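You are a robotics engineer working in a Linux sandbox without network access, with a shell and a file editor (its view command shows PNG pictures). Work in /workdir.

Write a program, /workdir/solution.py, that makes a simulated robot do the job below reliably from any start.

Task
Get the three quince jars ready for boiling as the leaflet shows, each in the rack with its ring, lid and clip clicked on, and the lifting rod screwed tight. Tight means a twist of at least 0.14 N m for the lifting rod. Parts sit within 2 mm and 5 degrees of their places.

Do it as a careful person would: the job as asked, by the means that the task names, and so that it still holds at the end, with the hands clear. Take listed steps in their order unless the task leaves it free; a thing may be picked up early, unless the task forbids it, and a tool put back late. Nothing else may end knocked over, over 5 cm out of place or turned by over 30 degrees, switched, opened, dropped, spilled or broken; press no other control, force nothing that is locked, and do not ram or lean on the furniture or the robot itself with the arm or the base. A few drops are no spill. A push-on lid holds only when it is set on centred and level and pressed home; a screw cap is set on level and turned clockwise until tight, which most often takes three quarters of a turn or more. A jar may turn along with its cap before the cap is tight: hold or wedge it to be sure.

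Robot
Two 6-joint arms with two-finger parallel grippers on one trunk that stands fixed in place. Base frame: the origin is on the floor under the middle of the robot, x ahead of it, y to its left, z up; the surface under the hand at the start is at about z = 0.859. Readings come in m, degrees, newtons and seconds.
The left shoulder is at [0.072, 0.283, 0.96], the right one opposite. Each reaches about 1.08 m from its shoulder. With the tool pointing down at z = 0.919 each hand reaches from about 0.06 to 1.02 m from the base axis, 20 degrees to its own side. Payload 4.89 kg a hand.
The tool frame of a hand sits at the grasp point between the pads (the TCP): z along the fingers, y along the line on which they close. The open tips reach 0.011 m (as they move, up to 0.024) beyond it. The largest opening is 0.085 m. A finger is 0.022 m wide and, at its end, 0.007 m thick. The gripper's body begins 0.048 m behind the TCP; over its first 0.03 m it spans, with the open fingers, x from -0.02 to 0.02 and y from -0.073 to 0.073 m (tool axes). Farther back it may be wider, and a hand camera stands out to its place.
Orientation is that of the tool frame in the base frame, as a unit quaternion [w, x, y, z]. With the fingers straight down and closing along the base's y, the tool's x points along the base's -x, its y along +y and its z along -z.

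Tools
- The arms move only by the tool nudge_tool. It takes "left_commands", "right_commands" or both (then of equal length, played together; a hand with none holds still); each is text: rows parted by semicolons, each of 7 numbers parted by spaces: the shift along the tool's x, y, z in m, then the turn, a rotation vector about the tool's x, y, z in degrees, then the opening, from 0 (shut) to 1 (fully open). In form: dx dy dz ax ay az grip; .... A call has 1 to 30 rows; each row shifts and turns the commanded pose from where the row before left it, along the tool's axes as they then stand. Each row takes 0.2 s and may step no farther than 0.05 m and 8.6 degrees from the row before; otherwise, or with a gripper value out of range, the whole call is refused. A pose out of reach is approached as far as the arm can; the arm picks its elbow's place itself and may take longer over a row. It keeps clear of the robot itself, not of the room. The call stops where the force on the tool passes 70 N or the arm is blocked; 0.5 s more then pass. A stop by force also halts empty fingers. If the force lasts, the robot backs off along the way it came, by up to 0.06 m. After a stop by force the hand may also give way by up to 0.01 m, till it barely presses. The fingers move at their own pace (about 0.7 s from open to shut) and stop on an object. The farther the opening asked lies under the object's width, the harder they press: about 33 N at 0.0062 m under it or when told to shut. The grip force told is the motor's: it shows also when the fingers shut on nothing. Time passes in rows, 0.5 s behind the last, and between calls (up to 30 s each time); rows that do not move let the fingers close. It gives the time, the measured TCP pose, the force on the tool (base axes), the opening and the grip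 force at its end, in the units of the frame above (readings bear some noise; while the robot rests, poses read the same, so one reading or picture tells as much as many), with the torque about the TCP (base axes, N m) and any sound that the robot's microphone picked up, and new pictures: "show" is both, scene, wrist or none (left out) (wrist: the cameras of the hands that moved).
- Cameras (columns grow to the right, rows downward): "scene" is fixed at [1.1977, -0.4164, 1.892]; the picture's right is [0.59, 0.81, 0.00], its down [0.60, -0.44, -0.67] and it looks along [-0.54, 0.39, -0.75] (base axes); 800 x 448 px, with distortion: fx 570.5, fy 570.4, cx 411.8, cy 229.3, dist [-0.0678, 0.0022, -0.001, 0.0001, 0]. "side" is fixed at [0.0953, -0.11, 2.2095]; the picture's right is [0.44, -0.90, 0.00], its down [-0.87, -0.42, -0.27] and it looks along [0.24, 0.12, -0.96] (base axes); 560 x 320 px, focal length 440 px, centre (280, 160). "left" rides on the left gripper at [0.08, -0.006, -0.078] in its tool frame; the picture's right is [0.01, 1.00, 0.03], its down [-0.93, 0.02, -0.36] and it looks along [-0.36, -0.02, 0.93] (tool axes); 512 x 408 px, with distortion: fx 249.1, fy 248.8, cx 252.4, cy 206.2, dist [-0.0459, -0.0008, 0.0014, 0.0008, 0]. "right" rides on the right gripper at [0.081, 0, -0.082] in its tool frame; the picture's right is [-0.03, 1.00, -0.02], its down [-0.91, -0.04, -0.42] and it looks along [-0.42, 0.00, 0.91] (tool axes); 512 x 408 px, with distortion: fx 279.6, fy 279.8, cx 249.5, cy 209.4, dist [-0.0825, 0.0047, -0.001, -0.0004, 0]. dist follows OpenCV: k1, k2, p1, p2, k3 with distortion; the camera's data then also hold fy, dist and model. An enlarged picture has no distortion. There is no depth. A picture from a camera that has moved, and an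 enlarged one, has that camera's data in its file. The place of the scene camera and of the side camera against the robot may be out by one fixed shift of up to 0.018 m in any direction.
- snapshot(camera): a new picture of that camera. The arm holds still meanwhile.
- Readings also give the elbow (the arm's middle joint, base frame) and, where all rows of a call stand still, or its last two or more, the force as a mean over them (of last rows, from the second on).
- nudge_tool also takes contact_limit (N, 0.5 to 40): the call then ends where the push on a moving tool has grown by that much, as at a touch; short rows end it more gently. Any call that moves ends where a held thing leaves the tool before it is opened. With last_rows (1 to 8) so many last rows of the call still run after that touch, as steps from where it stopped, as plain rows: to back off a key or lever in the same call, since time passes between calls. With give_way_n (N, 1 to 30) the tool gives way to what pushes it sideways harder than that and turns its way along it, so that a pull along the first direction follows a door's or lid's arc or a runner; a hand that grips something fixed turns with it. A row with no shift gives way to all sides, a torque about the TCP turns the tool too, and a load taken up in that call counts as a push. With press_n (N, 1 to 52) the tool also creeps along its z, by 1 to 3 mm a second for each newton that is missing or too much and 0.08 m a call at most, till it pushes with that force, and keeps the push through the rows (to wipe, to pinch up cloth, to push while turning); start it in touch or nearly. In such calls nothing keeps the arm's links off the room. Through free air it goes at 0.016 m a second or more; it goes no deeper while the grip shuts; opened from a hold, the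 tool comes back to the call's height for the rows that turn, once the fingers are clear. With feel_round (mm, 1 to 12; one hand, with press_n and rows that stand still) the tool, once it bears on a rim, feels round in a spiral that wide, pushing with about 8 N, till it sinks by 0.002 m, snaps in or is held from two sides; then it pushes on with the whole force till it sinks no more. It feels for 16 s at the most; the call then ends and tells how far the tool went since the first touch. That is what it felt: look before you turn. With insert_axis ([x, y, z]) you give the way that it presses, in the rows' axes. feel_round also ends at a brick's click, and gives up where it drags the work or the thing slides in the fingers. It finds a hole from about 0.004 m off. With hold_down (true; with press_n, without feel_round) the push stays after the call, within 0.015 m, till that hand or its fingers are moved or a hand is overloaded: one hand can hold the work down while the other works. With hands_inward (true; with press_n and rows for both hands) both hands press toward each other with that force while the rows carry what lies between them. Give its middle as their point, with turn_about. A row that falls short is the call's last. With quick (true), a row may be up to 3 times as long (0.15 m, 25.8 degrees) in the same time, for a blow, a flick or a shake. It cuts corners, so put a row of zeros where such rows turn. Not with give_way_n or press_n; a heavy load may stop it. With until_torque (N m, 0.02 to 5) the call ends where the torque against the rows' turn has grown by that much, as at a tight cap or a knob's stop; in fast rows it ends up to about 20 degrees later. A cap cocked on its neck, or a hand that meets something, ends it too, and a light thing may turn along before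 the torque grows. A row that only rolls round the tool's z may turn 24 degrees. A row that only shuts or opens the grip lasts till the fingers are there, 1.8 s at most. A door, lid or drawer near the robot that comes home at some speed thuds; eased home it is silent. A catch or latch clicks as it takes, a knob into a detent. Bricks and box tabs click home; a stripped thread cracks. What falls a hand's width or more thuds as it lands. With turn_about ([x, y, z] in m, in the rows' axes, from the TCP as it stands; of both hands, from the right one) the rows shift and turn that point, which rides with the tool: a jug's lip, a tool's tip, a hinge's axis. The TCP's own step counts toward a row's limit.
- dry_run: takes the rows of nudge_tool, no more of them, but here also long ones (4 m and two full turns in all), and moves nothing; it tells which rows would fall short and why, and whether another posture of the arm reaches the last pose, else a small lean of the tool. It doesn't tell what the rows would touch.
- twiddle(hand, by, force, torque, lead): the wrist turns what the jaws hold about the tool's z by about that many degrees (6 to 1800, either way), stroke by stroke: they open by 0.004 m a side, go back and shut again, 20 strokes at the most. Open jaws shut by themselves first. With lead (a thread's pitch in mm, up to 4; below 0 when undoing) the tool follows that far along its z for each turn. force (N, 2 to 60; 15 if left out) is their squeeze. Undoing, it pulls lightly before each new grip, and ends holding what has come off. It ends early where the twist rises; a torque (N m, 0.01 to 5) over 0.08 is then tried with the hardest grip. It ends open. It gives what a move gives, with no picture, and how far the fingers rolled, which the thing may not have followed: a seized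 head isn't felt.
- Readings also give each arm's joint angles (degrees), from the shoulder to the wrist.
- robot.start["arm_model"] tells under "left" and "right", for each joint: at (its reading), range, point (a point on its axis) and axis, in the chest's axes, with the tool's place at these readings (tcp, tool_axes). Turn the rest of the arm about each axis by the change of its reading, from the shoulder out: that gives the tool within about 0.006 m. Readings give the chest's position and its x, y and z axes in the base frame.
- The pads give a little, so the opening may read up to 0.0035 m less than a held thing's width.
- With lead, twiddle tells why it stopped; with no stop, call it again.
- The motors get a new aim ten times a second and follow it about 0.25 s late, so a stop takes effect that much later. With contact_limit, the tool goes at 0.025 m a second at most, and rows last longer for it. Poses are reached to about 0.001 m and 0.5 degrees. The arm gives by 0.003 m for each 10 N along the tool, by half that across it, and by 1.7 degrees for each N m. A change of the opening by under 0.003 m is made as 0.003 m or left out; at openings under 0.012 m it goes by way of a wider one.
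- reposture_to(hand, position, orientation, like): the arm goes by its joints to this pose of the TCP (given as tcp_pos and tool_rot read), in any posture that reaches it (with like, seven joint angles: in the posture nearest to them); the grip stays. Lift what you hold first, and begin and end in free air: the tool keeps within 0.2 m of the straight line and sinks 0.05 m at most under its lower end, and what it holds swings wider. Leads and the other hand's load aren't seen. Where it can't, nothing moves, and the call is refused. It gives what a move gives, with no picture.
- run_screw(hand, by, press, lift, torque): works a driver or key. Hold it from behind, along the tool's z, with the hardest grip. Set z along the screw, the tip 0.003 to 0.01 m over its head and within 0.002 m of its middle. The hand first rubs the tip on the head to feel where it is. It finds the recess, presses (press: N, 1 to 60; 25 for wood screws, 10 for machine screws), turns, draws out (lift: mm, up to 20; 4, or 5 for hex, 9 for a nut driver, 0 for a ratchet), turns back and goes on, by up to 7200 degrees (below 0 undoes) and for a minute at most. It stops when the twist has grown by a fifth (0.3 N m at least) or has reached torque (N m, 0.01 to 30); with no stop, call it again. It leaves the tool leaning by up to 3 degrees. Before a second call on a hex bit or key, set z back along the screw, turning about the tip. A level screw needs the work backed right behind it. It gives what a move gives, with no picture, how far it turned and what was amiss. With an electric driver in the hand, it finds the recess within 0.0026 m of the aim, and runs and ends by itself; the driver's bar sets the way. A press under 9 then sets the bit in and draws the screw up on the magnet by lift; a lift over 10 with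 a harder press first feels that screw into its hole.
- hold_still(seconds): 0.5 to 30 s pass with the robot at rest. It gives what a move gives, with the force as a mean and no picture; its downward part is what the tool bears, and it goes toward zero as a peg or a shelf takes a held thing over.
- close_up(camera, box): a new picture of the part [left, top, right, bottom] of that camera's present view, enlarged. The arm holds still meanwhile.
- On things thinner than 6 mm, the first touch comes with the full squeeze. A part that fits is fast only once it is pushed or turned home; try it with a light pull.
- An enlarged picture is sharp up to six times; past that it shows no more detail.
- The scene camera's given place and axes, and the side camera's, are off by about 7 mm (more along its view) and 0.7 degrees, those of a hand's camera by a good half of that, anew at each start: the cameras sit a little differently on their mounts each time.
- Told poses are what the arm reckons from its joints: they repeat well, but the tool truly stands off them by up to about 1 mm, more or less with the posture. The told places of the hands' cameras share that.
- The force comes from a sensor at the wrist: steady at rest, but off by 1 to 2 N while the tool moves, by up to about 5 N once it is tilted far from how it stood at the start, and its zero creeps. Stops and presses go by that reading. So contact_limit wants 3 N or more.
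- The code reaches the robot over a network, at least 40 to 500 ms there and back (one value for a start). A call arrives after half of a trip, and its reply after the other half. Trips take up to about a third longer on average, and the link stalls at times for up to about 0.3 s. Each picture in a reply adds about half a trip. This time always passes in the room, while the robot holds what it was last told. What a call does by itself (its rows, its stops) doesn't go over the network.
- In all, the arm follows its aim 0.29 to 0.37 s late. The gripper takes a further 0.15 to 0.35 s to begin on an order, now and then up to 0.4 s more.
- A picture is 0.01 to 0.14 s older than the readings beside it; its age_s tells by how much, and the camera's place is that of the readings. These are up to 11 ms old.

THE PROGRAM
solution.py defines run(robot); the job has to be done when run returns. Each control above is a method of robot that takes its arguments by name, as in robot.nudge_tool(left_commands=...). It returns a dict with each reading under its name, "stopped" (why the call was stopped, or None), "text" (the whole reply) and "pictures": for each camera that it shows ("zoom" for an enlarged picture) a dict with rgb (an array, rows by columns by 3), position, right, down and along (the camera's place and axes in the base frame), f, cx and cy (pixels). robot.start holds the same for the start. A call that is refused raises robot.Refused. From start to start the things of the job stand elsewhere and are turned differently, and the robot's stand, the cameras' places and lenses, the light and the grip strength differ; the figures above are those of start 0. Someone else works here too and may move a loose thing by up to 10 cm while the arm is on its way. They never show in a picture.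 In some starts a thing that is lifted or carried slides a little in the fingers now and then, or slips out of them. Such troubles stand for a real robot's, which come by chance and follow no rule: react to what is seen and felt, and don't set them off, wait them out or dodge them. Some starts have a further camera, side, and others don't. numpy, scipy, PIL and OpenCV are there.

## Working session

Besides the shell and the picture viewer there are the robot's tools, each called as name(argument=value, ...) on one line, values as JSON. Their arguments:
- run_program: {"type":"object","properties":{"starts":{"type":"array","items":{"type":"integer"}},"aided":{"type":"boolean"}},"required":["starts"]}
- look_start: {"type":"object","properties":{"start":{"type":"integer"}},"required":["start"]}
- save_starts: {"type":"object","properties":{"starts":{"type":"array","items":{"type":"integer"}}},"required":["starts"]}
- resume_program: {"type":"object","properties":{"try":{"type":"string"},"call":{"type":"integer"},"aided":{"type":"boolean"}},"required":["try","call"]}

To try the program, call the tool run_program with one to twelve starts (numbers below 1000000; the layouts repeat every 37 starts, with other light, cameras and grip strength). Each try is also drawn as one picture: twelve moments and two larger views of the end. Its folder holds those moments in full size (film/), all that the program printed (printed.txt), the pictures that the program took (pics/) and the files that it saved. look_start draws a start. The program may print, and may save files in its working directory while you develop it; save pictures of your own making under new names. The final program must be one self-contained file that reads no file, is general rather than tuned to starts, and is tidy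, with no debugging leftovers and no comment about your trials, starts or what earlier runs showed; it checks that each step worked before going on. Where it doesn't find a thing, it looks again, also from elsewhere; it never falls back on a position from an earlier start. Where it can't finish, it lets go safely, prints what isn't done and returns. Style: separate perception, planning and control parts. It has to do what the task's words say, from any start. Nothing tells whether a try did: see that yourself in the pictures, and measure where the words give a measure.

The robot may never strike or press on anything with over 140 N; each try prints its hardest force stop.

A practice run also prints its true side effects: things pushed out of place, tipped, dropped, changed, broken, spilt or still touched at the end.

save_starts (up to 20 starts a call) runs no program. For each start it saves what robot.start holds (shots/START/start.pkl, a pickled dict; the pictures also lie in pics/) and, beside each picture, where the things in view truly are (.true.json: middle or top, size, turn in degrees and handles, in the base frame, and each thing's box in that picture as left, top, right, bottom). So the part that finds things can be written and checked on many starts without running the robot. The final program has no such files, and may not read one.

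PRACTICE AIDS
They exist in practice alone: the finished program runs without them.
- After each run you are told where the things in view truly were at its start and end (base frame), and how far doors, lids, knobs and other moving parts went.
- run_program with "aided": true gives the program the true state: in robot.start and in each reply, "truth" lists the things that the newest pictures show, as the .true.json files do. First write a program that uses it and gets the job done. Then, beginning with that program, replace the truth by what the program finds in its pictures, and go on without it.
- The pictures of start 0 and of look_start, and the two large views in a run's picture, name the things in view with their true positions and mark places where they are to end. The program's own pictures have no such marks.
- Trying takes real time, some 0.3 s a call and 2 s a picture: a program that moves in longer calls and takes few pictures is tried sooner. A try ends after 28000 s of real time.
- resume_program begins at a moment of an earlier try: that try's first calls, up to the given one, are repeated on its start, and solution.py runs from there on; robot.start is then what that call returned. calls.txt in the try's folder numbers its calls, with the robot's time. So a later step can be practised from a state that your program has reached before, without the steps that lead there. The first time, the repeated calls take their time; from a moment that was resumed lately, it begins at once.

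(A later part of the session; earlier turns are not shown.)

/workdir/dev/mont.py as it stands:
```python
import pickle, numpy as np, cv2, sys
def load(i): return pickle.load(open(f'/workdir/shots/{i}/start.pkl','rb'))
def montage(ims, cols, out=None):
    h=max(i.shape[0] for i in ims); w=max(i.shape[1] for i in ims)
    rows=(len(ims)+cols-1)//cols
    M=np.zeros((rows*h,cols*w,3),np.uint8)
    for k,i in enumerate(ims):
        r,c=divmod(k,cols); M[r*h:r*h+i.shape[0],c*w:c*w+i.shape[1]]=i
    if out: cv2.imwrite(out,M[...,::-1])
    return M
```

View /workdir/view/m.png

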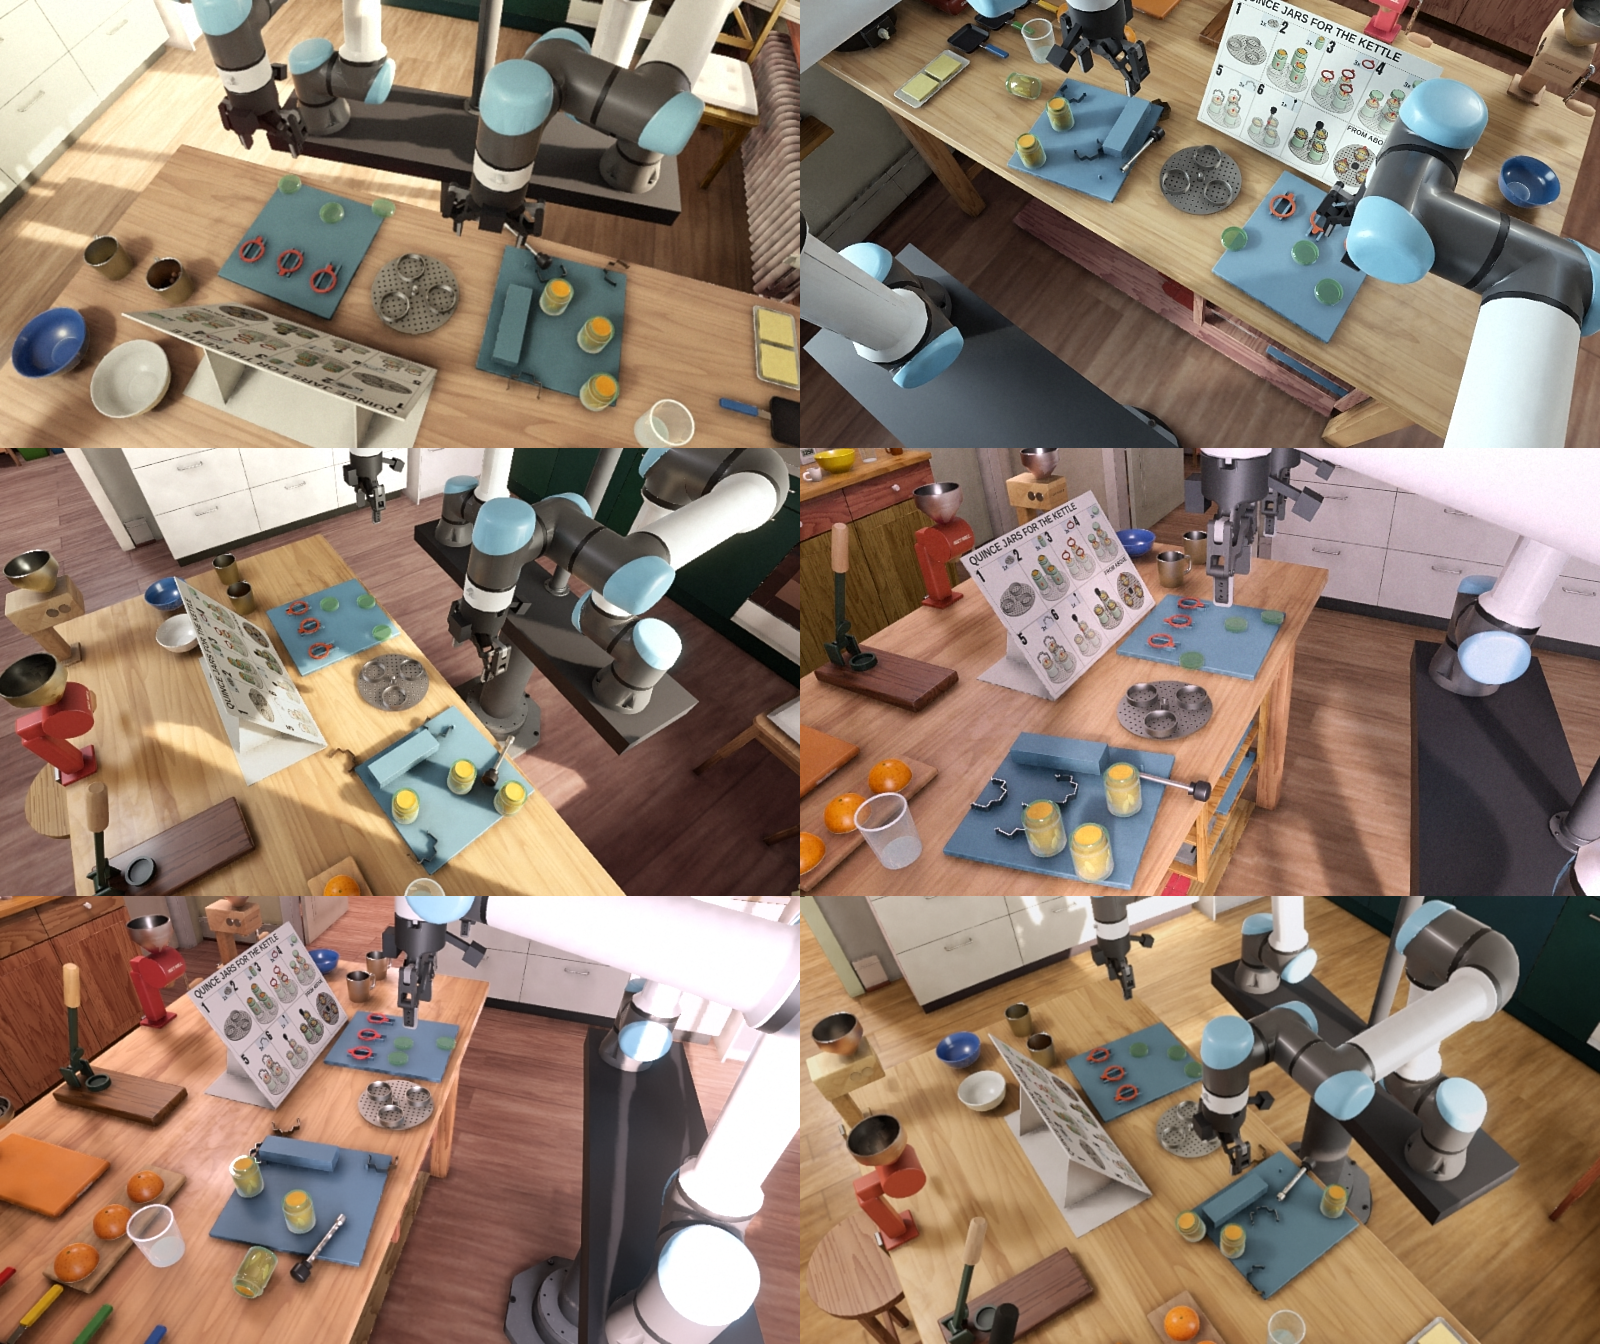

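```bash
cd /workdir; cat >> dev/mont.py <<'E'
import json
def truth(i):
    s=load(i); th={}
    for c in s['pictures']:
        for t in json.load(open(f'/workdir/shots/{i}/pics/000_{c}.true.json'))['things']:
            th[(t['name'],tuple(t['centre']))]=t
    return [th[k] for k in sorted(th)]
E
python3 -c "
import sys; sys.path.insert(0,'dev')
from mont import *
import collections
names=collections.Counter()
for i in range(40):
    T=truth(i)
    for t in T: names[t['name']]+=1
    rack=[t for t in T if t['name']=='bottling rack'][0]
    z0=rack['foot_top_z'][0]
    s=f'{i:2d} rack {rack[\"centre\"][:2]} d{rack[\"size\"][0]} '
    for n,a in (('bottling jar','J'),('glass lid','L'),('rubber ring','R'),('spring clip','C'),('lifting rod','D')):
        s+=a+':'+' '.join(f'{t[\"tilt\"]}/{round(1000*(t[\"centre\"][2]-z0))}' for t in T if t['name']==n)+' '
    print(s)
print(names)
"
```

```text
 0 rack [0.544, 0.114] d0.179 J:0/47 0/47 0/47 L:0/18 0/18 0/18 R:0/20 0/20 0/20 C:90/17 110/12 90/17 D:92/17 
 1 rack [0.562, -0.021] d0.173 J:0/46 0/46 0/46 L:0/18 18/14 0/18 R:0/21 0/21 1/21 C:90/17 90/17 90/17 D:80/18 
 2 rack [0.617, 0.106] d0.174 J:0/46 0/46 90/25 L:0/18 0/18 0/18 R:0/21 0/21 0/21 C:90/17 90/17 90/6 D:92/17 
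 3 rack [0.63, 0.146] d0.182 J:0/47 0/47 0/47 L:0/18 0/18 0/18 R:0/20 0/20 0/20 C:90/17 90/17 90/5 D:81/19 
 4 rack [0.62, -0.051] d0.173 J:0/46 0/46 0/46 L:0/19 0/19 0/19 R:0/22 0/22 0/22 C:90/17 90/17 90/17 D:92/17 
 5 rack [0.606, 0.054] d0.17 J:0/45 90/25 0/45 L:0/19 0/19 0/19 R:0/22 0/22 0/22 C:90/17 90/5 90/17 D:92/17 
 6 rack [0.579, 0.083] d0.175 J:0/47 0/47 17/40 L:0/18 0/18 0/18 R:0/21 0/21 0/21 C:90/6 90/17 90/17 D:92/18 
 7 rack [0.59, 0.076] d0.184 J:0/48 0/48 0/48 L:0/18 0/18 0/18 R:0/20 0/20 0/20 C:90/18 90/18 90/6 D:92/18 
 8 rack [0.568, 0.108] d0.178 J:0/47 0/47 0/47 L:17/15 0/19 0/19 R:0/22 0/22 0/22 C:90/18 90/18 90/18 D:84/22 
 9 rack [0.513, 0.101] d0.177 J:0/47 0/47 0/47 L:0/19 0/19 0/19 R:0/22 0/22 0/22 C:90/6 90/18 7/32 D:86/24 
10 rack [0.591, 0.058] d0.184 J:0/48 0/48 0/48 L:0/19 0/19 0/19 R:0/22 0/22 0/22 C:90/18 90/18 115/16 D:84/22 
11 rack [0.729, -0.001] d0.182 J:0/48 0/48 82/31 L:0/19 0/19 0/19 R:0/21 0/21 0/21 C:90/18 90/18 90/18 D:92/18 
12 rack [0.551, 0.007] d0.18 J:0/47 0/47 0/47 L:0/18 0/18 0/18 R:0/20 0/20 0/20 C:90/18 90/18 90/6 D:87/12 
13 rack [0.595, -0.038] d0.17 J:0/45 90/25 0/45 L:0/19 0/19 0/19 R:0/22 0/22 0/22 C:90/17 90/17 104/12 D:83/20 
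14 rack [0.469, 0.106] d0.177 J:0/47 90/26 90/26 L:0/19 0/19 0/19 R:0/22 0/22 0/22 C:90/17 90/17 90/17 D:86/24 
15 rack [0.551, 0.078] d0.174 J:0/46 0/46 0/46 L:0/19 0/19 0/19 R:0/22 0/22 0/22 C:90/17 0/33 117/16 D:0/80 
16 rack [0.645, 0.112] d0.177 J:0/46 0/46 0/46 L:0/19 0/19 0/19 R:0/22 0/22 0/22 C:90/17 90/17 19/31 D:91/27 
17 rack [0.541, 0.144] d0.181 J:0/48 0/48 0/48 L:0/19 0/19 0/19 R:0/22 0/22 0/22 C:90/18 90/18 90/6 D:86/25 
18 rack [0.569, 0.092] d0.178 J:0/47 0/36 90/26 L:0/20 0/20 0/20 R:0/22 0/22 0/22 C:90/6 90/18 90/18 D:86/24 
19 rack [0.49, -0.056] d0.177 J:0/35 0/46 0/46 L:0/18 0/18 0/18 R:0/20 0/20 0/20 C:90/17 90/17 90/17 D:92/17 
20 rack [0.652, 0.064] d0.177 J:0/46 0/46 0/46 L:0/18 0/18 0/18 R:0/20 0/20 0/20 C:90/5 90/17 90/17 D:86/23 
21 rack [0.508, 0.156] d0.175 J:0/46 16/40 90/26 L:0/18 0/18 0/18 R:0/21 0/21 0/21 C:90/17 90/17 90/17 D:92/17 
22 rack [0.625, -0.026] d0.184 J:0/48 0/48 0/48 L:0/18 0/18 0/18 R:0/21 0/21 0/21 C:90/17 0/34 90/17 D:86/24 
23 rack [0.528, 0.116] d0.182 J:0/48 0/48 0/48 L:0/18 0/18 0/18 R:0/20 0/20 0/20 C:117/15 90/18 109/14 D:81/19 
24 rack [0.702, -0.051] d0.172 J:90/25 0/45 0/45 L:0/18 0/18 0/18 R:0/21 0/21 0/21 C:90/17 90/17 90/17 D:86/12 
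25 rack [0.611, -0.044] d0.178 J:0/46 0/46 90/26 L:0/18 0/18 0/18 R:0/20 0/20 0/20 C:140/20 90/17 90/17 D:81/19 
26 rack [0.707, 0.122] d0.184 J:0/49 0/49 0/49 L:0/19 0/19 0/19 R:0/21 0/21 0/21 C:90/18 98/13 107/15 D:92/18 
27 rack [0.578, 0.169] d0.182 J:0/48 0/48 90/27 L:0/20 0/20 0/20 R:0/22 0/22 0/22 C:90/18 90/18 65/14 D:86/25 
28 rack [0.575, 0.022] d0.184 J:0/49 0/49 0/49 L:0/19 0/19 0/19 R:0/21 0/21 0/21 C:90/18 90/18 90/18 D:86/25 
29 rack [0.489, 0.015] d0.182 J:0/48 0/48 0/48 L:0/19 0/19 0/19 R:0/22 0/22 0/22 C:90/18 0/34 90/18 D:86/24 
30 rack [0.733, 0.046] d0.176 J:0/47 0/47 0/47 L:0/19 0/19 0/19 R:0/21 0/21 0/21 C:90/18 109/14 90/6 D:92/18 
31 rack [0.649, 0.074] d0.183 J:0/48 0/48 0/48 L:0/19 0/19 0/19 R:0/22 0/22 0/22 C:90/18 0/34 90/18 D:86/24 
32 rack [0.683, -0.018] d0.175 J:0/46 0/46 0/46 L:0/19 0/19 0/19 R:0/22 0/22 0/22 C:90/17 90/17 90/6 D:0/80 
33 rack [0.702, 0.094] d0.17 J:0/45 0/45 0/34 L:0/19 0/19 0/19 R:0/22 0/22 0/22 C:90/6 90/17 103/11 D:81/19 
34 rack [0.549, 0.066] d0.181 J:0/48 16/41 16/41 L:0/19 0/19 0/19 R:0/22 0/22 0/22 C:90/18 90/18 90/18 D:92/18 
35 rack [0.635, 0.044] d0.183 J:0/48 0/48 0/48 L:0/18 0/18 0/18 R:0/20 0/20 0/20 C:90/17 90/17 90/17 D:81/19 
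36 rack [0.48, 0.114] d0.183 J:0/48 0/48 0/48 L:0/20 0/20 0/20 R:0/22 0/22 0/22 C:90/18 90/18 180/20 D:81/19 
37 rack [0.544, 0.114] d0.179 J:0/47 0/47 0/47 L:0/18 0/18 0/18 R:0/20 0/20 0/20 C:90/17 110/12 90/17 D:92/17 
38 rack [0.562, -0.021] d0.173 J:0/46 0/46 0/46 L:0/18 18/14 0/18 R:0/21 0/21 1/21 C:90/17 90/17 90/17 D:80/18 
39 rack [0.617, 0.106] d0.174 J:0/46 0/46 90/25 L:0/18 0/18 0/18 R:0/21 0/21 0/21 C:90/17 90/17 90/6 D:92/17 
Counter({'bottling jar': 120, 'glass lid': 120, 'rubber ring': 120, 'spring clip': 120, 'bottling rack': 40, 'lifting rod': 40, 'bottling rack right board': 37, 'bottling rack left board': 34, 'hazelnut cup': 9})
```

```bash
cd /workdir; cat > dev/lib0.py <<'E'
import numpy as np, cv2, pickle, time
from scipy.spatial.transform import Rotation as Rot

def quat_R(q): return Rot.from_quat([q[1],q[2],q[3],q[0]]).as_matrix()
def Rz(d): return Rot.from_euler('z',d,degrees=True).as_matrix()
def Ry(d): return Rot.from_euler('y',d,degrees=True).as_matrix()
def Rx(d): return Rot.from_euler('x',d,degrees=True).as_matrix()
DOWN=np.diag([-1.,1,-1])
class Arm:
    def __init__(s,robot,name):
        s.r=robot; s.n=name; s.last=robot.start
        s.p=np.array(s.last[name+'_tcp_pos']); s.R=quat_R(s.last[name+'_tool_rot']); s.g=min(1,s.last[name+'_grip_width']/0.085)
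    def sync(s,rep):
        s.last=rep; s.p=np.array(rep[s.n+'_tcp_pos']); s.R=quat_R(rep[s.n+'_tool_rot'])
    def rows(s,p,R,g,step=0.045,turn=8.0):
        rv=Rot.from_matrix(s.R.T@R).as_rotvec(degrees=True)
        n=int(max(1,np.ceil(np.linalg.norm(p-s.p)/step),np.ceil(np.linalg.norm(rv)/turn)))
        out=[];Rc=s.R
        for i in range(n):
            d=Rc.T@(p-s.p)/n
            out.append(' '.join(f'{v:.6f}' for v in [*d,*(rv/n),g]))
            Rc=Rc@Rot.from_rotvec(rv/n,degrees=True).as_matrix()
        return out
    def go(s,p=None,R=None,g=None,step=0.045,**kw):
        p=s.p if p is None else np.array(p,float); R=s.R if R is None else R
        if g is not None: s.g=g
        rows=s.rows(p,R,s.g,step)
        for i in range(0,len(rows),30):
            rep=s.r.nudge_tool(**{s.n+'_commands':';'.join(rows[i:i+30])},**kw)
            if rep['stopped']: print('STOP',rep['stopped']); break
        s.sync(rep)
        print(s.n,'t',rep['t'],'err',np.round((s.p-p)*1000,1),np.round(Rot.from_matrix(s.R@R.T).as_rotvec(degrees=True),2),'F',rep[s.n+'_force'],'w',rep[s.n+'_grip_width'],rep[s.n+'_finger_force'],rep[s.n+'_joint angles'])
        return rep
def proj(pic,P):
    d=np.asarray(P)-pic['position']; x=d@pic['right']/(d@pic['along']); y=d@pic['down']/(d@pic['along'])
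    k=pic.get('dist',np.zeros(5)); r2=x*x+y*y; s=1+k[0]*r2+k[1]*r2*r2
    return np.array([x*s*pic['f']+pic['cx'],y*s*pic['f']+pic['cy']])
def zoom(robot,cam,pic,P,half):
    u,v=proj(pic,P); h=half*pic['f']/np.linalg.norm(np.asarray(P)-pic['position'])
    H,W=pic['rgb'].shape[:2]
    box=[int(max(0,u-h*1.25)),int(max(0,v-h)),int(min(W,u+h*1.25)),int(min(H,v+h))]
    rep=robot.close_up(camera=cam,box=box); z=rep['pictures']['zoom']
    print(box,{k:(v.shape if k=='rgb' else v) for k,v in z.items()})
    return z
E
cat dev/lib0.py > solution.py; cat >> solution.py <<'E'
def run(robot):
    L=Arm(robot,'left'); R=Arm(robot,'right')
    print(robot.start.keys())
    rep=R.go([0.56,0.0,1.05],Ry(-50)@DOWN,show='wrist'); print(rep['text']); print(rep.keys())
    pic=rep['pictures']['right']
    for b in ([60,60,260,220],[250,60,450,220],[60,170,260,330],[250,170,450,330]):
        rep=robot.close_up(camera='right',box=b)
    print(rep['text'])
    rep=R.go([0.6,-0.12,1.0],DOWN,show='wrist'); pic=rep['pictures']['right']
    zoom(robot,'right',pic,[0.603,-0.16,0.879],0.045)
    zoom(robot,'right',pic,[0.532,-0.145,0.879],0.04)
    rep=R.go([0.5,-0.12,0.95],Ry(-50)@DOWN,show='wrist'); pic=rep['pictures']['right']
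    zoom(robot,'right',pic,[0.603,-0.16,0.879],0.04)
    zoom(robot,'right',pic,[0.532,-0.145,0.879],0.035)
    R.go([0.5,-0.25,1.1],DOWN)
    rep=L.go([0.57,0.114,1.02],DOWN,show='wrist'); pic=rep['pictures']['left']
    zoom(robot,'left',pic,[0.544,0.114,0.87],0.1)
    zoom(robot,'left',pic,[0.544,0.114,0.88],0.03)
    rep=L.go([0.48,0.114,0.96],Ry(-50)@DOWN,show='wrist'); pic=rep['pictures']['left']
    zoom(robot,'left',pic,[0.544,0.114,0.87],0.08)
    L.go([0.48,0.114,1.05],DOWN)
    rep=L.go([0.52,0.38,1.03],DOWN,show='wrist'); pic=rep['pictures']['left']
    zoom(robot,'left',pic,[0.459,0.454,0.876],0.04)
    zoom(robot,'left',pic,[0.46,0.303,0.876],0.075)
    zoom(robot,'left',pic,[0.539,0.372,0.91],0.05)
    rep=L.go([0.43,0.38,0.97],Ry(-55)@DOWN,show='wrist'); pic=rep['pictures']['left']
    zoom(robot,'left',pic,[0.459,0.454,0.876],0.04)
    zoom(robot,'left',pic,[0.539,0.372,0.91],0.05)
E
```

```text
(no output)
```

run_program(starts=[0], aided=true)

```text
start 0: the program ran to its end; ended at 34 s after 25 calls; force stops 0; side effects: none; picture: runs/003_start0/film.png
truly, at the start (base frame, m): bottling rack middle [0.544, 0.114, 0.873], turned 170.0 degrees; bottling jar middle [0.539, 0.372, 0.906], turned 119.0 degrees; rubber ring middle [0.608, -0.068, 0.879], turned 179.0 degrees; glass lid middle [0.528, -0.053, 0.877], turned 16.0 degrees; bottling jar middle [0.612, 0.476, 0.906], turned -76.0 degrees; rubber ring middle [0.603, -0.16, 0.879], turned 176.0 degrees; glass lid middle [0.532, -0.145, 0.877], turned 50.0 degrees; bottling jar middle [0.535, 0.295, 0.906], turned -152.0 degrees; rubber ring middle [0.599, -0.252, 0.879], turned -4.0 degrees; glass lid middle [0.419, -0.252, 0.877], turned 151.0 degrees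; spring clip middle [0.459, 0.454, 0.876], turned 142.0 degrees; spring clip middle [0.685, 0.492, 0.876], turned 170.0 degrees; spring clip middle [0.524, 0.523, 0.871], turned 177.0 degrees; lifting rod middle [0.46, 0.303, 0.876], turned -115.0 degrees; bottling rack right board middle [0.535, -0.155, 0.868], turned -94.0 degrees; bottling rack left board middle [0.588, 0.383, 0.879], turned -85.0 degrees
truly, at the end (base frame, m): bottling rack middle [0.544, 0.114, 0.873], turned 170.0 degrees; bottling jar middle [0.539, 0.372, 0.906], turned 119.0 degrees; rubber ring middle [0.608, -0.068, 0.879], turned 179.0 degrees; glass lid middle [0.528, -0.053, 0.877], turned 16.0 degrees; bottling jar middle [0.612, 0.476, 0.906], turned -76.0 degrees; rubber ring middle [0.603, -0.16, 0.879], turned 176.0 degrees; glass lid middle [0.532, -0.145, 0.877], turned 50.0 degrees; bottling jar middle [0.535, 0.295, 0.906], turned -152.0 degrees; rubber ring middle [0.599, -0.252, 0.879], turned -4.0 degrees; glass lid middle [0.419, -0.252, 0.877], turned 151.0 degrees; spring clip middle [0.459, 0.454, 0.876], turned 142.0 degrees; spring clip middle [0.685, 0.492, 0.876], turned 170.0 degrees; spring clip middle [0.524, 0.523, 0.871], turned 177.0 degrees; lifting rod middle [0.46, 0.303, 0.876], turned -115.0 degrees; bottling rack left board middle [0.588, 0.383, 0.879], turned -85.0 degrees; bottling rack right board middle [0.535, -0.155, 0.868], turned -94.0 degrees
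x': 233.3, 'cy': 268.5, 'age_s': 0.045, 'rgb': (410, 512, 3)}
[223, 144, 306, 210] {'position': array([0.4891, 0.1087, 1.0993]), 'right': array([-0.0151,  0.9994, -0.0319]), 'down': array([0.9343, 0.0255, 0.3554]), 'along': array([ 0.356 , -0.0245, -0.9342]), 'f': 1528.5, 'cx': 181.2, 'cy': 385.2, 'age_s': 0.049, 'rgb': (410, 512, 3)}
left t 21.9 err [ 0.7  0.9 -0.1] [-0.16 -0.16 -0.2 ] F [-0.8, 1.3, -0.7] w 0.0853 0.0 [31.9, 11.4, 0.0, 136.9, 194.0, 113.6, 21.6]
[135, 79, 395, 286] {'position': array([0.3692, 0.1099, 0.9487]), 'right': array([ 0.0189,  0.9992, -0.035 ]), 'down': array([0.3246, 0.0269, 0.9455]), 'along': array([ 0.9456, -0.0292, -0.3238]), 'f': 476.8, 'cx': 230.9, 'cy': 252.8, 'age_s': 0.047, 'rgb': (410, 512, 3)}
left t 25.4 err [ 0.4 -0.5  0. ] [-0.23  0.    0.  ] F [-0.3, 0.4, -0.8] w 0.0853 0.0 [21.1, 2.8, 0.0, 100.8, 103.8, 89.8, 21.1]
left t 27.8 err [-0.8  0.7 -0.2] [-0.11  0.11  0.  ] F [-0.2, -0.2, 0.4] w 0.0853 0.1 [-12.1, -4.6, 0.0, 111.2, 106.3, 89.9, -12.1]
[296, 97, 397, 178] {'position': array([0.4389, 0.375 , 1.109 ]), 'right': array([-0.014 ,  0.9995, -0.0305]), 'down': array([0.935 , 0.024 , 0.3538]), 'along': array([ 0.3543, -0.0236, -0.9348]), 'f': 1210.9, 'cx': -210.9, 'cy': 546.9, 'age_s': 0.03, 'rgb': (410, 512, 3)}
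[86, 60, 276, 212] {'position': array([0.439 , 0.3749, 1.109 ]), 'right': array([-0.014 ,  0.9995, -0.0305]), 'down': array([0.935 , 0.024 , 0.3538]), 'along': array([ 0.3543, -0.0237, -0.9348]), 'f': 641.2, 'cx': 449.1, 'cy': 394.5, 'age_s': 0.034, 'rgb': (410, 512, 3)}
[184, 176, 324, 288] {'position': array([0.439 , 0.3749, 1.109 ]), 'right': array([-0.0141,  0.9995, -0.0305]), 'down': array([0.935 , 0.024 , 0.3538]), 'along': array([ 0.3543, -0.0237, -0.9348]), 'f': 903.0, 'cx': 250.3, 'cy': 110.3, 'age_s': 0.048, 'rgb': (410, 512, 3)}
left t 32.4 err [15.5  0.2 10.3] [0.2  9.46 0.11] F [-0.9, 0.0, -0.5] w 0.0853 0.1 [-27.4, -29.1, 0.0, 158.5, 171.5, 71.1, -20.1]
[315, 85, 453, 195] {'position': array([0.3328, 0.3748, 0.9783]), 'right': array([ 0.0105,  0.9995, -0.0294]), 'down': array([0.4011, 0.0228, 0.9158]), 'along': array([ 0.916 , -0.0215, -0.4007]), 'f': 866.0, 'cx': -218.2, 'cy': 446.0, 'age_s': 0.023, 'rgb': (410, 512, 3)}
[182, 171, 325, 286] {'position': array([0.3328, 0.3748, 0.9783]), 'right': array([ 0.0106,  0.9995, -0.0295]), 'down': array([0.4012, 0.0228, 0.9157]), 'along': array([ 0.9159, -0.0215, -0.4008]), 'f': 879.6, 'cx': 252.2, 'cy': 125.2, 'age_s': 0.028, 'rgb': (410, 512, 3)}
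```

```bash
cd /workdir; ls runs/003_start0 runs/003_start0/pics; head -c 5000 runs/003_start0/printed.txt; cat runs/003_start0/calls.txt | cut -c1-200
```

```text
runs/003_start0:
calls.txt
film
film.png
pics
printed.txt
solution.py

runs/003_start0/pics:
000_left.json
000_left.png
000_right.json
000_right.png
000_scene.json
000_scene.png
000_side.json
000_side.png
001_right.json
001_right.png
002_zoom.json
002_zoom.png
003_zoom.json
003_zoom.png
004_zoom.json
004_zoom.png
005_zoom.json
005_zoom.png
006_right.json
006_right.png
008_zoom.json
008_zoom.png
009_zoom.json
009_zoom.png
010_right.json
010_right.png
011_zoom.json
011_zoom.png
012_zoom.json
012_zoom.png
015_left.json
015_left.png
017_zoom.json
017_zoom.png
018_zoom.json
018_zoom.png
019_left.json
019_left.png
020_zoom.json
020_zoom.png
023_left.json
023_left.png
024_zoom.json
024_zoom.png
025_zoom.json
025_zoom.png
026_zoom.json
026_zoom.png
027_left.json
027_left.png
029_zoom.json
029_zoom.png
030_zoom.json
030_zoom.png
dict_keys(['stopped', 'text', 't', 'left_tcp_pos', 'left_tool_rot', 'left_force', 'left_torque', 'left_grip_width', 'left_finger_force', 'left_joint angles', 'left_elbow', 'right_tcp_pos', 'right_tool_rot', 'right_force', 'right_torque', 'right_grip_width', 'right_finger_force', 'right_joint angles', 'right_elbow', 'chest position', 'chest axes', 'truth', 'pictures', 'arm_model'])
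right t 2.4 err [ 0.  -0.1 -0.3] [-0.05  0.1   0.1 ] F [-0.3, -0.2, 2.4] w 0.0853 0.1 [38.3, 16.0, 0.0, 110.1, 169.2, 118.3, 26.9]
t: 2.4
left_tcp_pos: [0.5083, 0.3262, 1.1544]
left_tool_rot: [0.0, -0.001, 1.0, 0.0]
left_force: [0.4, 0.3, -0.8]
left_torque: [-0.04, 0.05, -0.01]
left_grip_width: 0.0853
left_finger_force: 0.0
left_joint angles: [-5.2, -7.2, 0.0, 95.1, 87.8, 90.0, -5.1]
left_elbow: [0.0069, 0.408, 1.3822]
right_tcp_pos: [0.56, -0.0001, 1.0497]
right_tool_rot: [0.422, -0.001, 0.907, 0.0]
right_force: [-0.3, -0.2, 2.4]
right_torque: [0.01, 0.29, 0.03]
right_grip_width: 0.0853
right_finger_force: 0.1
right_joint angles: [38.3, 16.0, 0.0, 110.1, 169.2, 118.3, 26.9]
right_elbow: [0.148, -0.342, 1.368]
right joints allow a turn about the tool's z of: [140.0, -200.0]
chest position: [-0.0, 0.0, 0.9602]
chest axes: [[1.0, 0.0, -0.0001], [0.0, 1.0, -0.0001], [0.0001, 0.0001, 1.0]]
dict_keys(['stopped', 'text', 't', 'left_tcp_pos', 'left_tool_rot', 'left_force', 'left_torque', 'left_grip_width', 'left_finger_force', 'left_joint angles', 'left_elbow', 'right_tcp_pos', 'right_tool_rot', 'right_force', 'right_torque', 'right_grip_width', 'right_finger_force', 'right_joint angles', 'right_elbow', "right joints allow a turn about the tool's z of", 'chest position', 'chest axes', 'truth', 'pictures'])
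2.39 times; it has an f, cx and cy of its own
right t 7.6 err [-0.3  0.3  0.8] [ 0.34 -0.11  0.23] F [0.0, 0.9, 0.8] w 0.0853 0.0 [16.5, 17.7, 0.0, 90.5, 108.4, 89.8, 16.3]
[126, 143, 266, 255] {'position': array([ 0.5185, -0.1203,  1.0824]), 'right': array([0.0317, 0.9993, 0.0217]), 'down': array([ 0.9052, -0.0378,  0.4233]), 'along': array([ 0.4239,  0.0063, -0.9057]), 'f': 1003.2, 'cx': 452.4, 'cy': 242.8, 'age_s': 0.036, 'rgb': (410, 512, 3)}
[139, 49, 275, 158] {'position': array([ 0.5185, -0.1203,  1.0824]), 'right': array([0.0316, 0.9993, 0.0217]), 'down': array([ 0.9051, -0.0378,  0.4234]), 'along': array([ 0.424 ,  0.0063, -0.9056]), 'f': 992.3, 'cx': 413.7, 'cy': 592.3, 'age_s': 0.04, 'rgb': (410, 512, 3)}
right t 11.7 err [ 0.   0.2 -0.4] [-0.48 -0.05 -0.6 ] F [-0.2, 0.6, 1.8] w 0.0853 0.0 [30.2, 14.2, 0.0, 135.4, 195.3, 113.3, 20.5]
[140, 159, 261, 256] {'position': array([ 0.3853, -0.1187,  0.9403]), 'right': array([0.0162, 0.9995, 0.0275]), 'down': array([ 0.2607, -0.0308,  0.9649]), 'along': array([ 0.9653, -0.0084, -0.261 ]), 'f': 1163.0, 'cx': 463.1, 'cy': 212.5, 'age_s': 0.029, 'rgb': (410, 512, 3)}
[128, 113, 280, 234] {'position': array([ 0.3853, -0.1187,  0.9403]), 'right': array([0.0161, 0.9995, 0.0275]), 'down': array([ 0.2609, -0.0308,  0.9649]), 'along': array([ 0.9653, -0.0084, -0.2612]), 'f': 921.2, 'cx': 410.5, 'cy': 326.1, 'age_s': 0.043, 'rgb': (410, 512, 3)}
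right t 15.8 err [ 0.5 -0.4  0.5] [ 0.34 -0.23  0.23] F [0.4, 0.3, -0.4] w 0.0853 0.1 [4.4, -5.2, 0.0, 101.2, 96.2, 89.8, 4.2]
left t 18.0 err [-0.8 -0.4  0.2] [0.23 0.11 0.11] F [-0.1, 0.6, -0.5] w 0.0853 0.0 [18.1, 14.1, 0.0, 92.2, 106.1, 90.1, 18.1]
[132, 68, 396, 280] {'position': array([0.4891, 0.1086, 1.0992]), 'right': array([-0.0151,  0.9994, -0.0319]), 'down': array([0.9344, 0.0255, 0.3553]), 'along': array([ 0.3559, -0.0245, -0.9342]), 'f': 467.1, 'cx': 233.3, 'cy': 268.5, 'age_s': 0.045, 'rgb': (410, 512, 3)}
[223, 144, 306, 210] {'position': array([0.4891, 0.1087, 1.0993]), 'right': array([-0.0151,  0.9994, -0.0319]), 'down': array([0.9343, 0.0255, 0.3554]), 'along': array([ 0.356 , -0.0245, -0.9342]), 'f': 1528.5, 'cx': 181.2, 'cy': 385.2, 'age_s': 0.049, 'rgb': (410, 512, 3)}
left t 21.9 err [ 0.7  0.9 -0.1] [-0.16 -0.16 -0.2 ] F [-0.8, 1.3, -0.7] w 0.0853 0.0 [31.9, 11.4, 0.0, 136.9, 194.0, 113.6, 21.6]
[135, 79, 395, 286] {'position': array([0.3692, 0.1099, 0.9487]), 'right': array([ 0.0189,  0.9992, -0.035 ]), 'down': array([0.3246, 0.0269, 0.9455]), 'along': array([ 0.9456, -0.0292, -0.3238]), 'f': 476.8, 'cx': 230.9, 'cy': 252.8, 'age_s': 0.047, 'rgb': (410, 512, 3)}
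left t 25.4 err [ 0.4 -0.5  0. ] [-0.23  0.    0.  ] F [-0.3, 0.4, -0.8] w 0.0853 0.0 [21.1, 2.8, 0.0, 100.8, 103.8, 89.8, 21.1]
left t 27.8 err [-0.8  0.7 -0.2] [-0.11  0.11  0.  ] F [-0.2, -0.2, 0.4] w 0.0853 0.1 [-12.1, -4.6, 0.0, 111.2, 106.3, 89.9, -12.1]
[296, 97, 397, 178] {'position': array([0.4389, 0.375 , 1.109 ]), 'right': array([-0.014 ,  0.9995, -0.0305]), 'down': array([0.935 , 0.024 , 0.3538]), 'along': array([ 0.3543, -0.0236, -0.9348]), 'f': 1210.9, 'cx': -210.9, 'cy': 546.9, 'age_s': 0.03, 'rgb': (410, 512, 3)}
[86, 60, 276, 212] {'position': array([0.439 , 0.3749, 1.109 ]), 'right': array([-0.014 ,  0.9995, -0.0305]), 'down': array([0.935 , 0.024 , 0.1 2.4 s nudge_tool
2 3.0 s close_up
3 3.7 s close_up
4 4.3 s close_up
5 5.0 s close_up
6 7.6 s nudge_tool
7 8.4 s close_up
8 9.0 s close_up
9 11.7 s nudge_tool
10 12.3 s close_up
11 13.0 s close_up
12 15.8 s nudge_tool
13 18.0 s nudge_tool
14 18.6 s close_up
15 19.3 s close_up
16 21.9 s nudge_tool
17 22.6 s close_up
18 25.4 s nudge_tool
19 27.8 s nudge_tool
20 28.5 s close_up
21 29.1 s close_up
22 29.8 s close_up
23 32.4 s nudge_tool
24 33.1 s close_up
25 33.7 s close_up
```

```bash
cd /workdir; cat > dev/m.py <<'E'
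import sys,cv2,numpy as np,glob
sys.path.insert(0,'/workdir/dev')
from mont import montage
# usage: m.py cols rot180(0/1) scale files...
cols=int(sys.argv[1]); rot=int(sys.argv[2]); sc=float(sys.argv[3]); ims=[]
for f in sys.argv[4:]:
    i=cv2.imread(f)[...,::-1]
    if rot: i=i[::-1,::-1]
    i=np.ascontiguousarray(cv2.resize(i,None,fx=sc,fy=sc,interpolation=cv2.INTER_AREA if sc<1 else cv2.INTER_CUBIC))
    cv2.putText(i,f.split('/')[-1][:-4],(3,14),0,0.5,(255,255,0),1)
    ims.append(i)
montage(ims,cols,'/workdir/view/m.png')
E
python3 dev/m.py 3 1 1 runs/003_start0/pics/00[1-5]*.png
```

```text
(no output)
```

View /workdir/view/m.png

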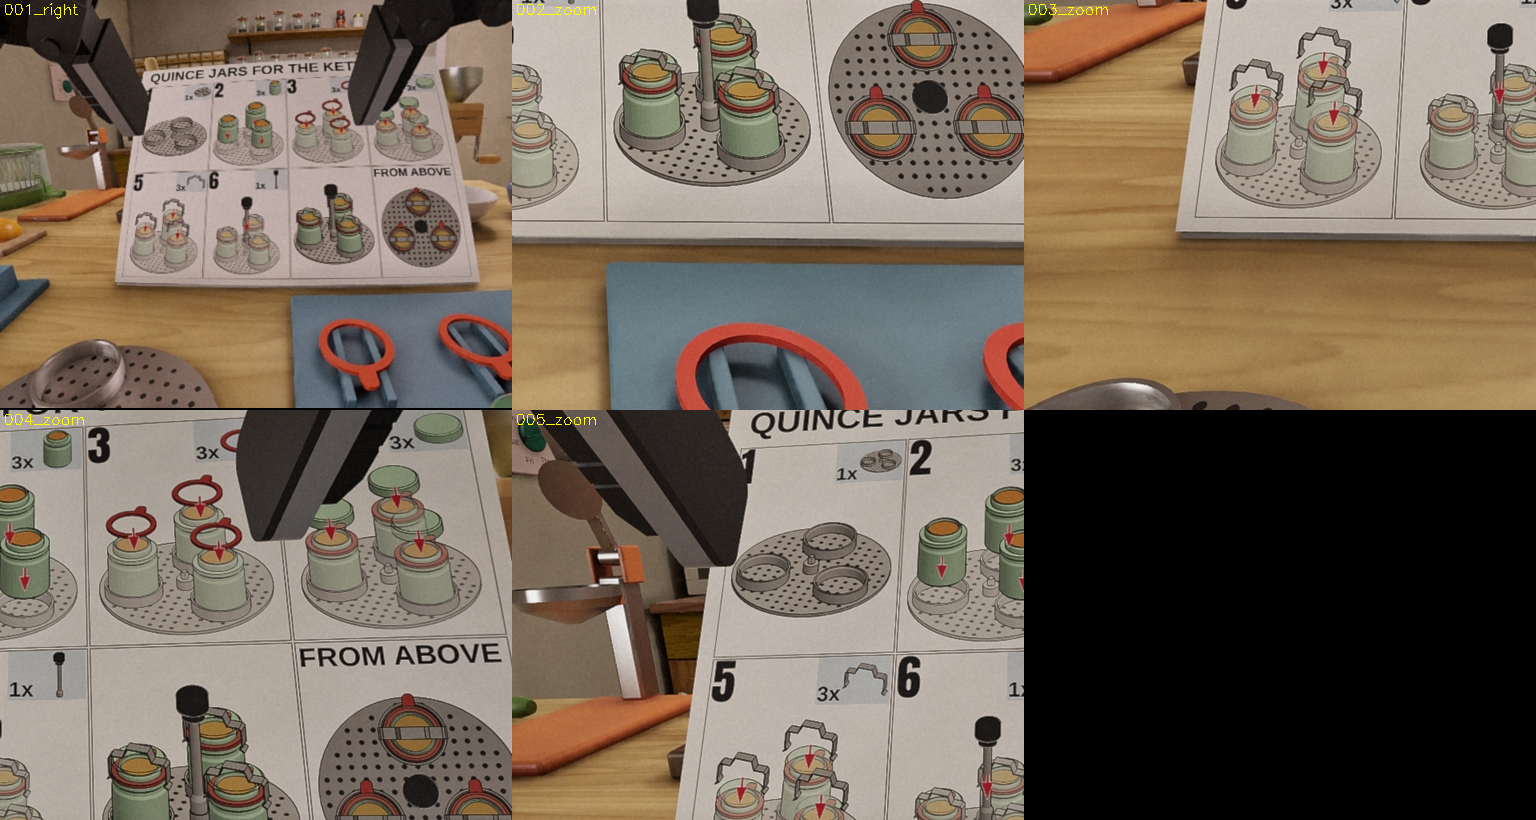

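```bash
cd /workdir; python3 dev/m.py 3 1 1 runs/003_start0/pics/0{08,09,11,12,17,18,20,24,25,26,29,30}*.png
```

```text
(no output)
```

View /workdir/view/m.png

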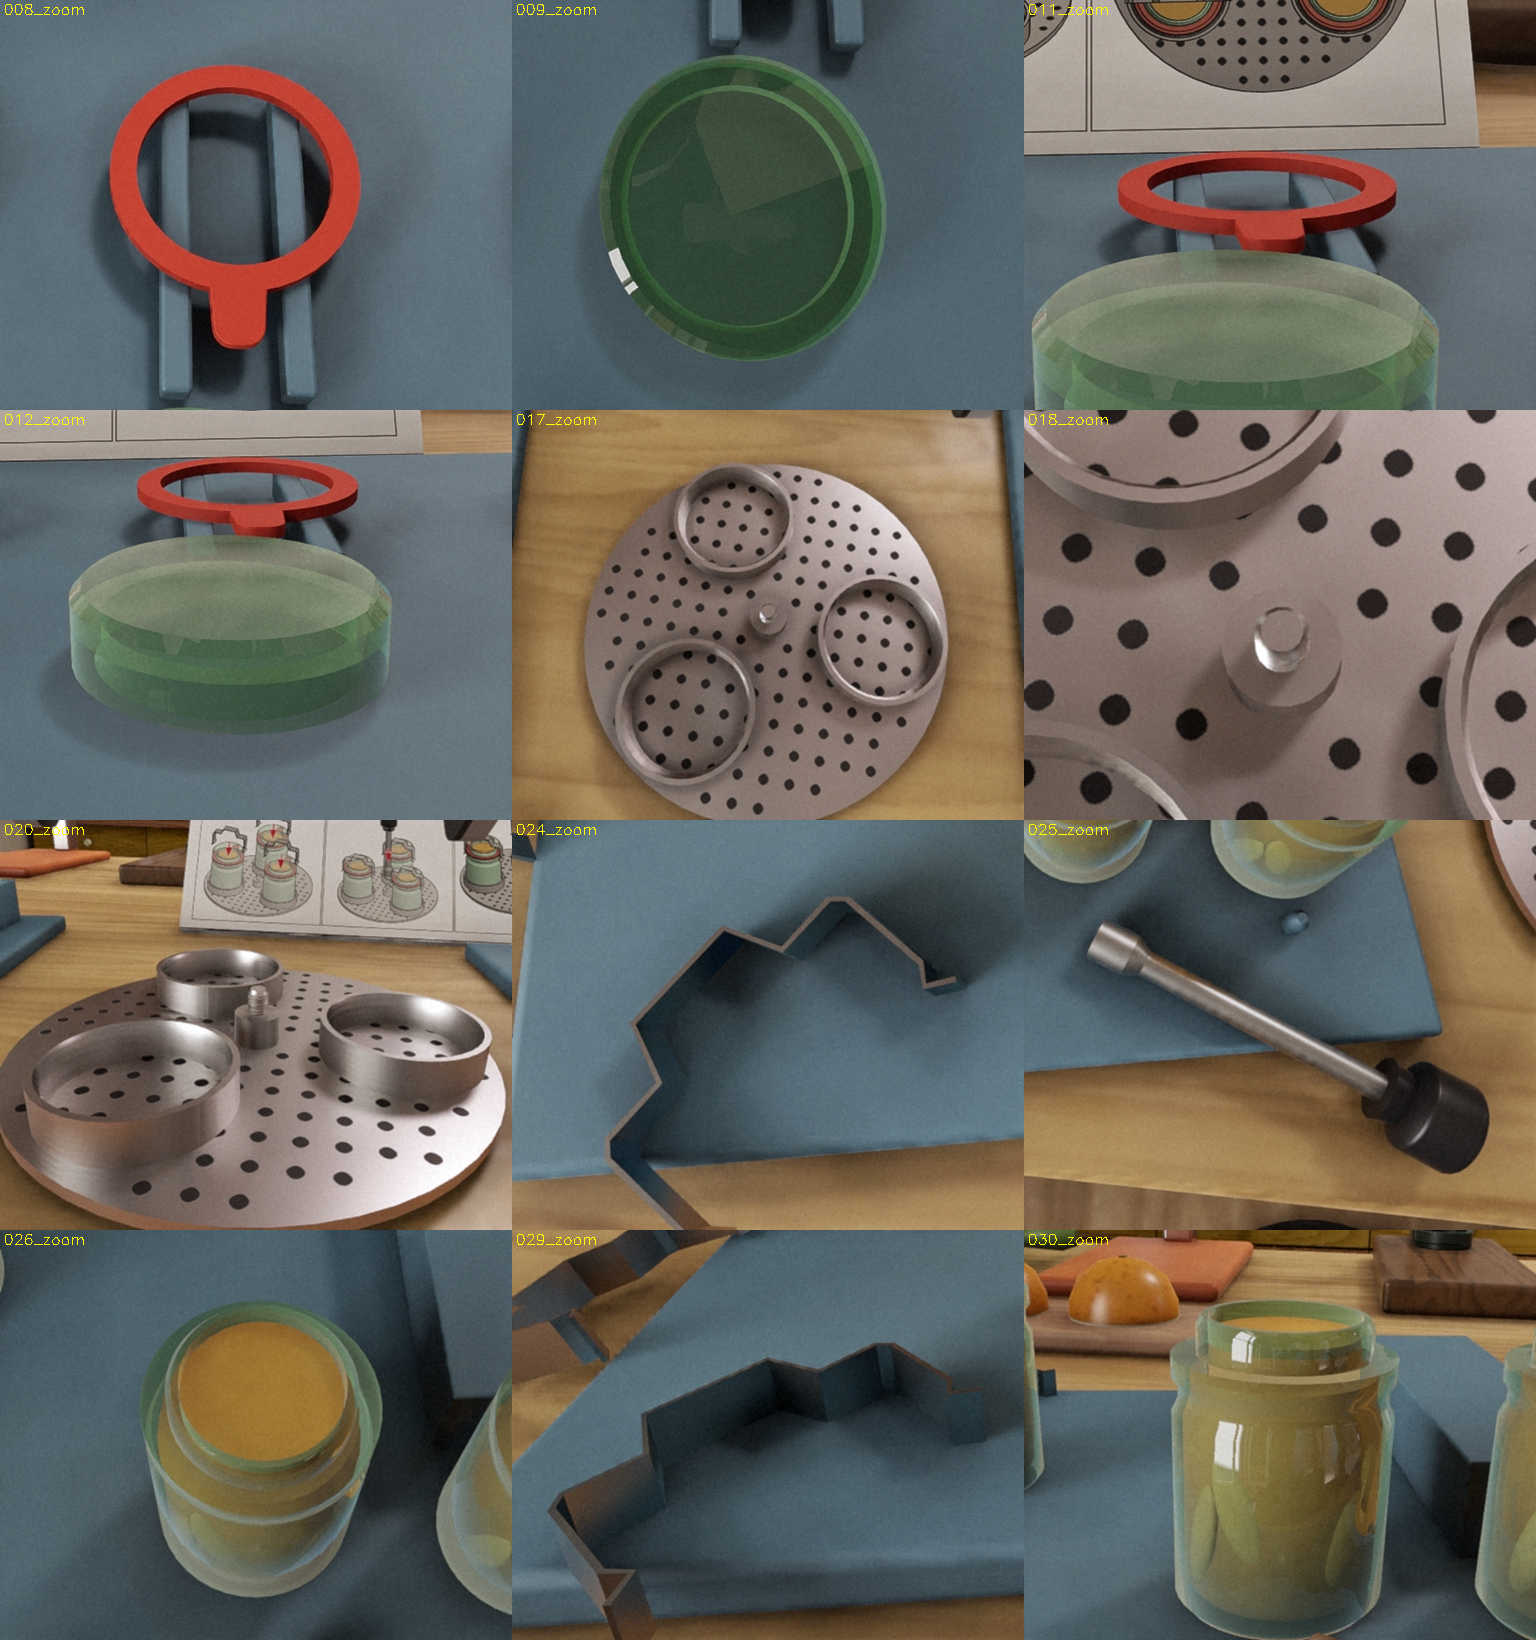

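View /workdir/runs/003_start0/film.png

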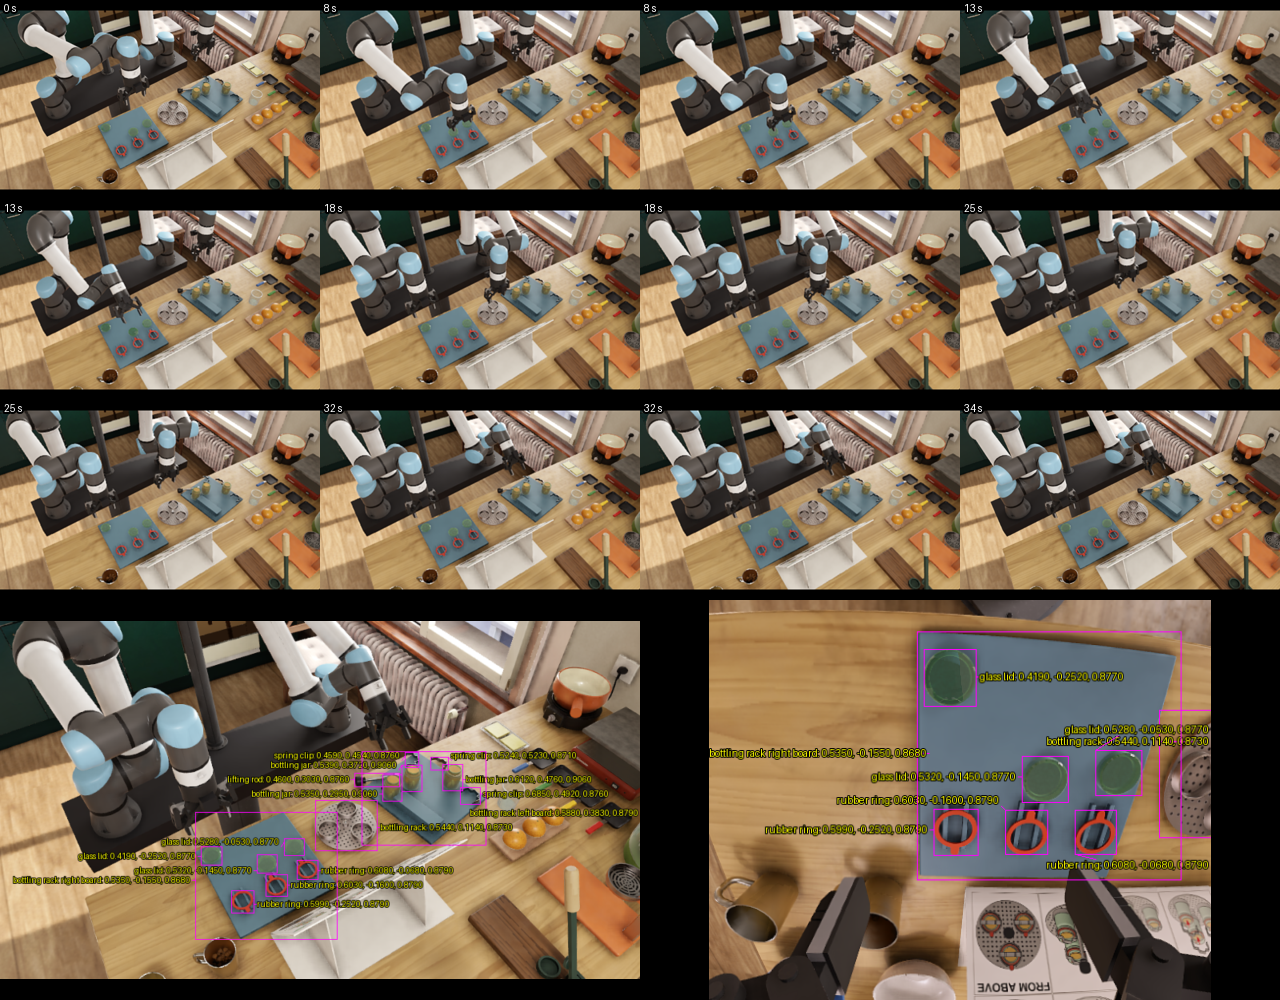

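```bash
cd /workdir; cat > dev/plan_view.py <<'E'
import sys; sys.path.insert(0,'dev')
from mont import *
sys.path.insert(0,'dev')
def projN(pic,P):
    d=np.asarray(P)-pic['position']; x=d@pic['right']/(d@pic['along']); y=d@pic['down']/(d@pic['along'])
    k=pic.get('dist',np.zeros(5)); r2=x*x+y*y; s=1+k[0]*r2+k[1]*r2*r2
    return np.stack([x*s*pic['f']+pic['cx'],y*s*pic['f']+pic['cy']],-1)
ims=[]
for i in map(int,sys.argv[1:]):
    s=load(i);T=truth(i)
    rack=[t for t in T if t['name']=='bottling rack'][0]
    c=np.array(rack['centre'])+[0,0.27,0]
    b=[t for t in T if 'left board' in t['name']]
    if b: c=np.array(b[0]['centre'])
    c[2]=rack['foot_top_z'][0]+0.015
    g=np.arange(-0.22,0.22,0.0012)
    Y,X=np.meshgrid(-g,-g)
    P=np.stack([X,Y,0*X],-1)+c
    uv=projN(s['pictures']['left'],P).astype(np.float32)
    im=cv2.remap(s['pictures']['left']['rgb'],uv[...,0],uv[...,1],cv2.INTER_CUBIC)
    uv=projN(s['pictures']['scene'],P).astype(np.float32)
    im2=cv2.remap(s['pictures']['scene']['rgb'],uv[...,0],uv[...,1],cv2.INTER_CUBIC)
    im=im2
    cv2.putText(im,str(i),(3,18),0,0.7,(255,255,0),2)
    ims.append(im)
montage(ims,5,'view/m.png')
E
python3 dev/plan_view.py 6 9 11 13 14 15 16 18 21 22 23 24 25 27 29 31 32 33 34 36
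```

```text
(no output)
```

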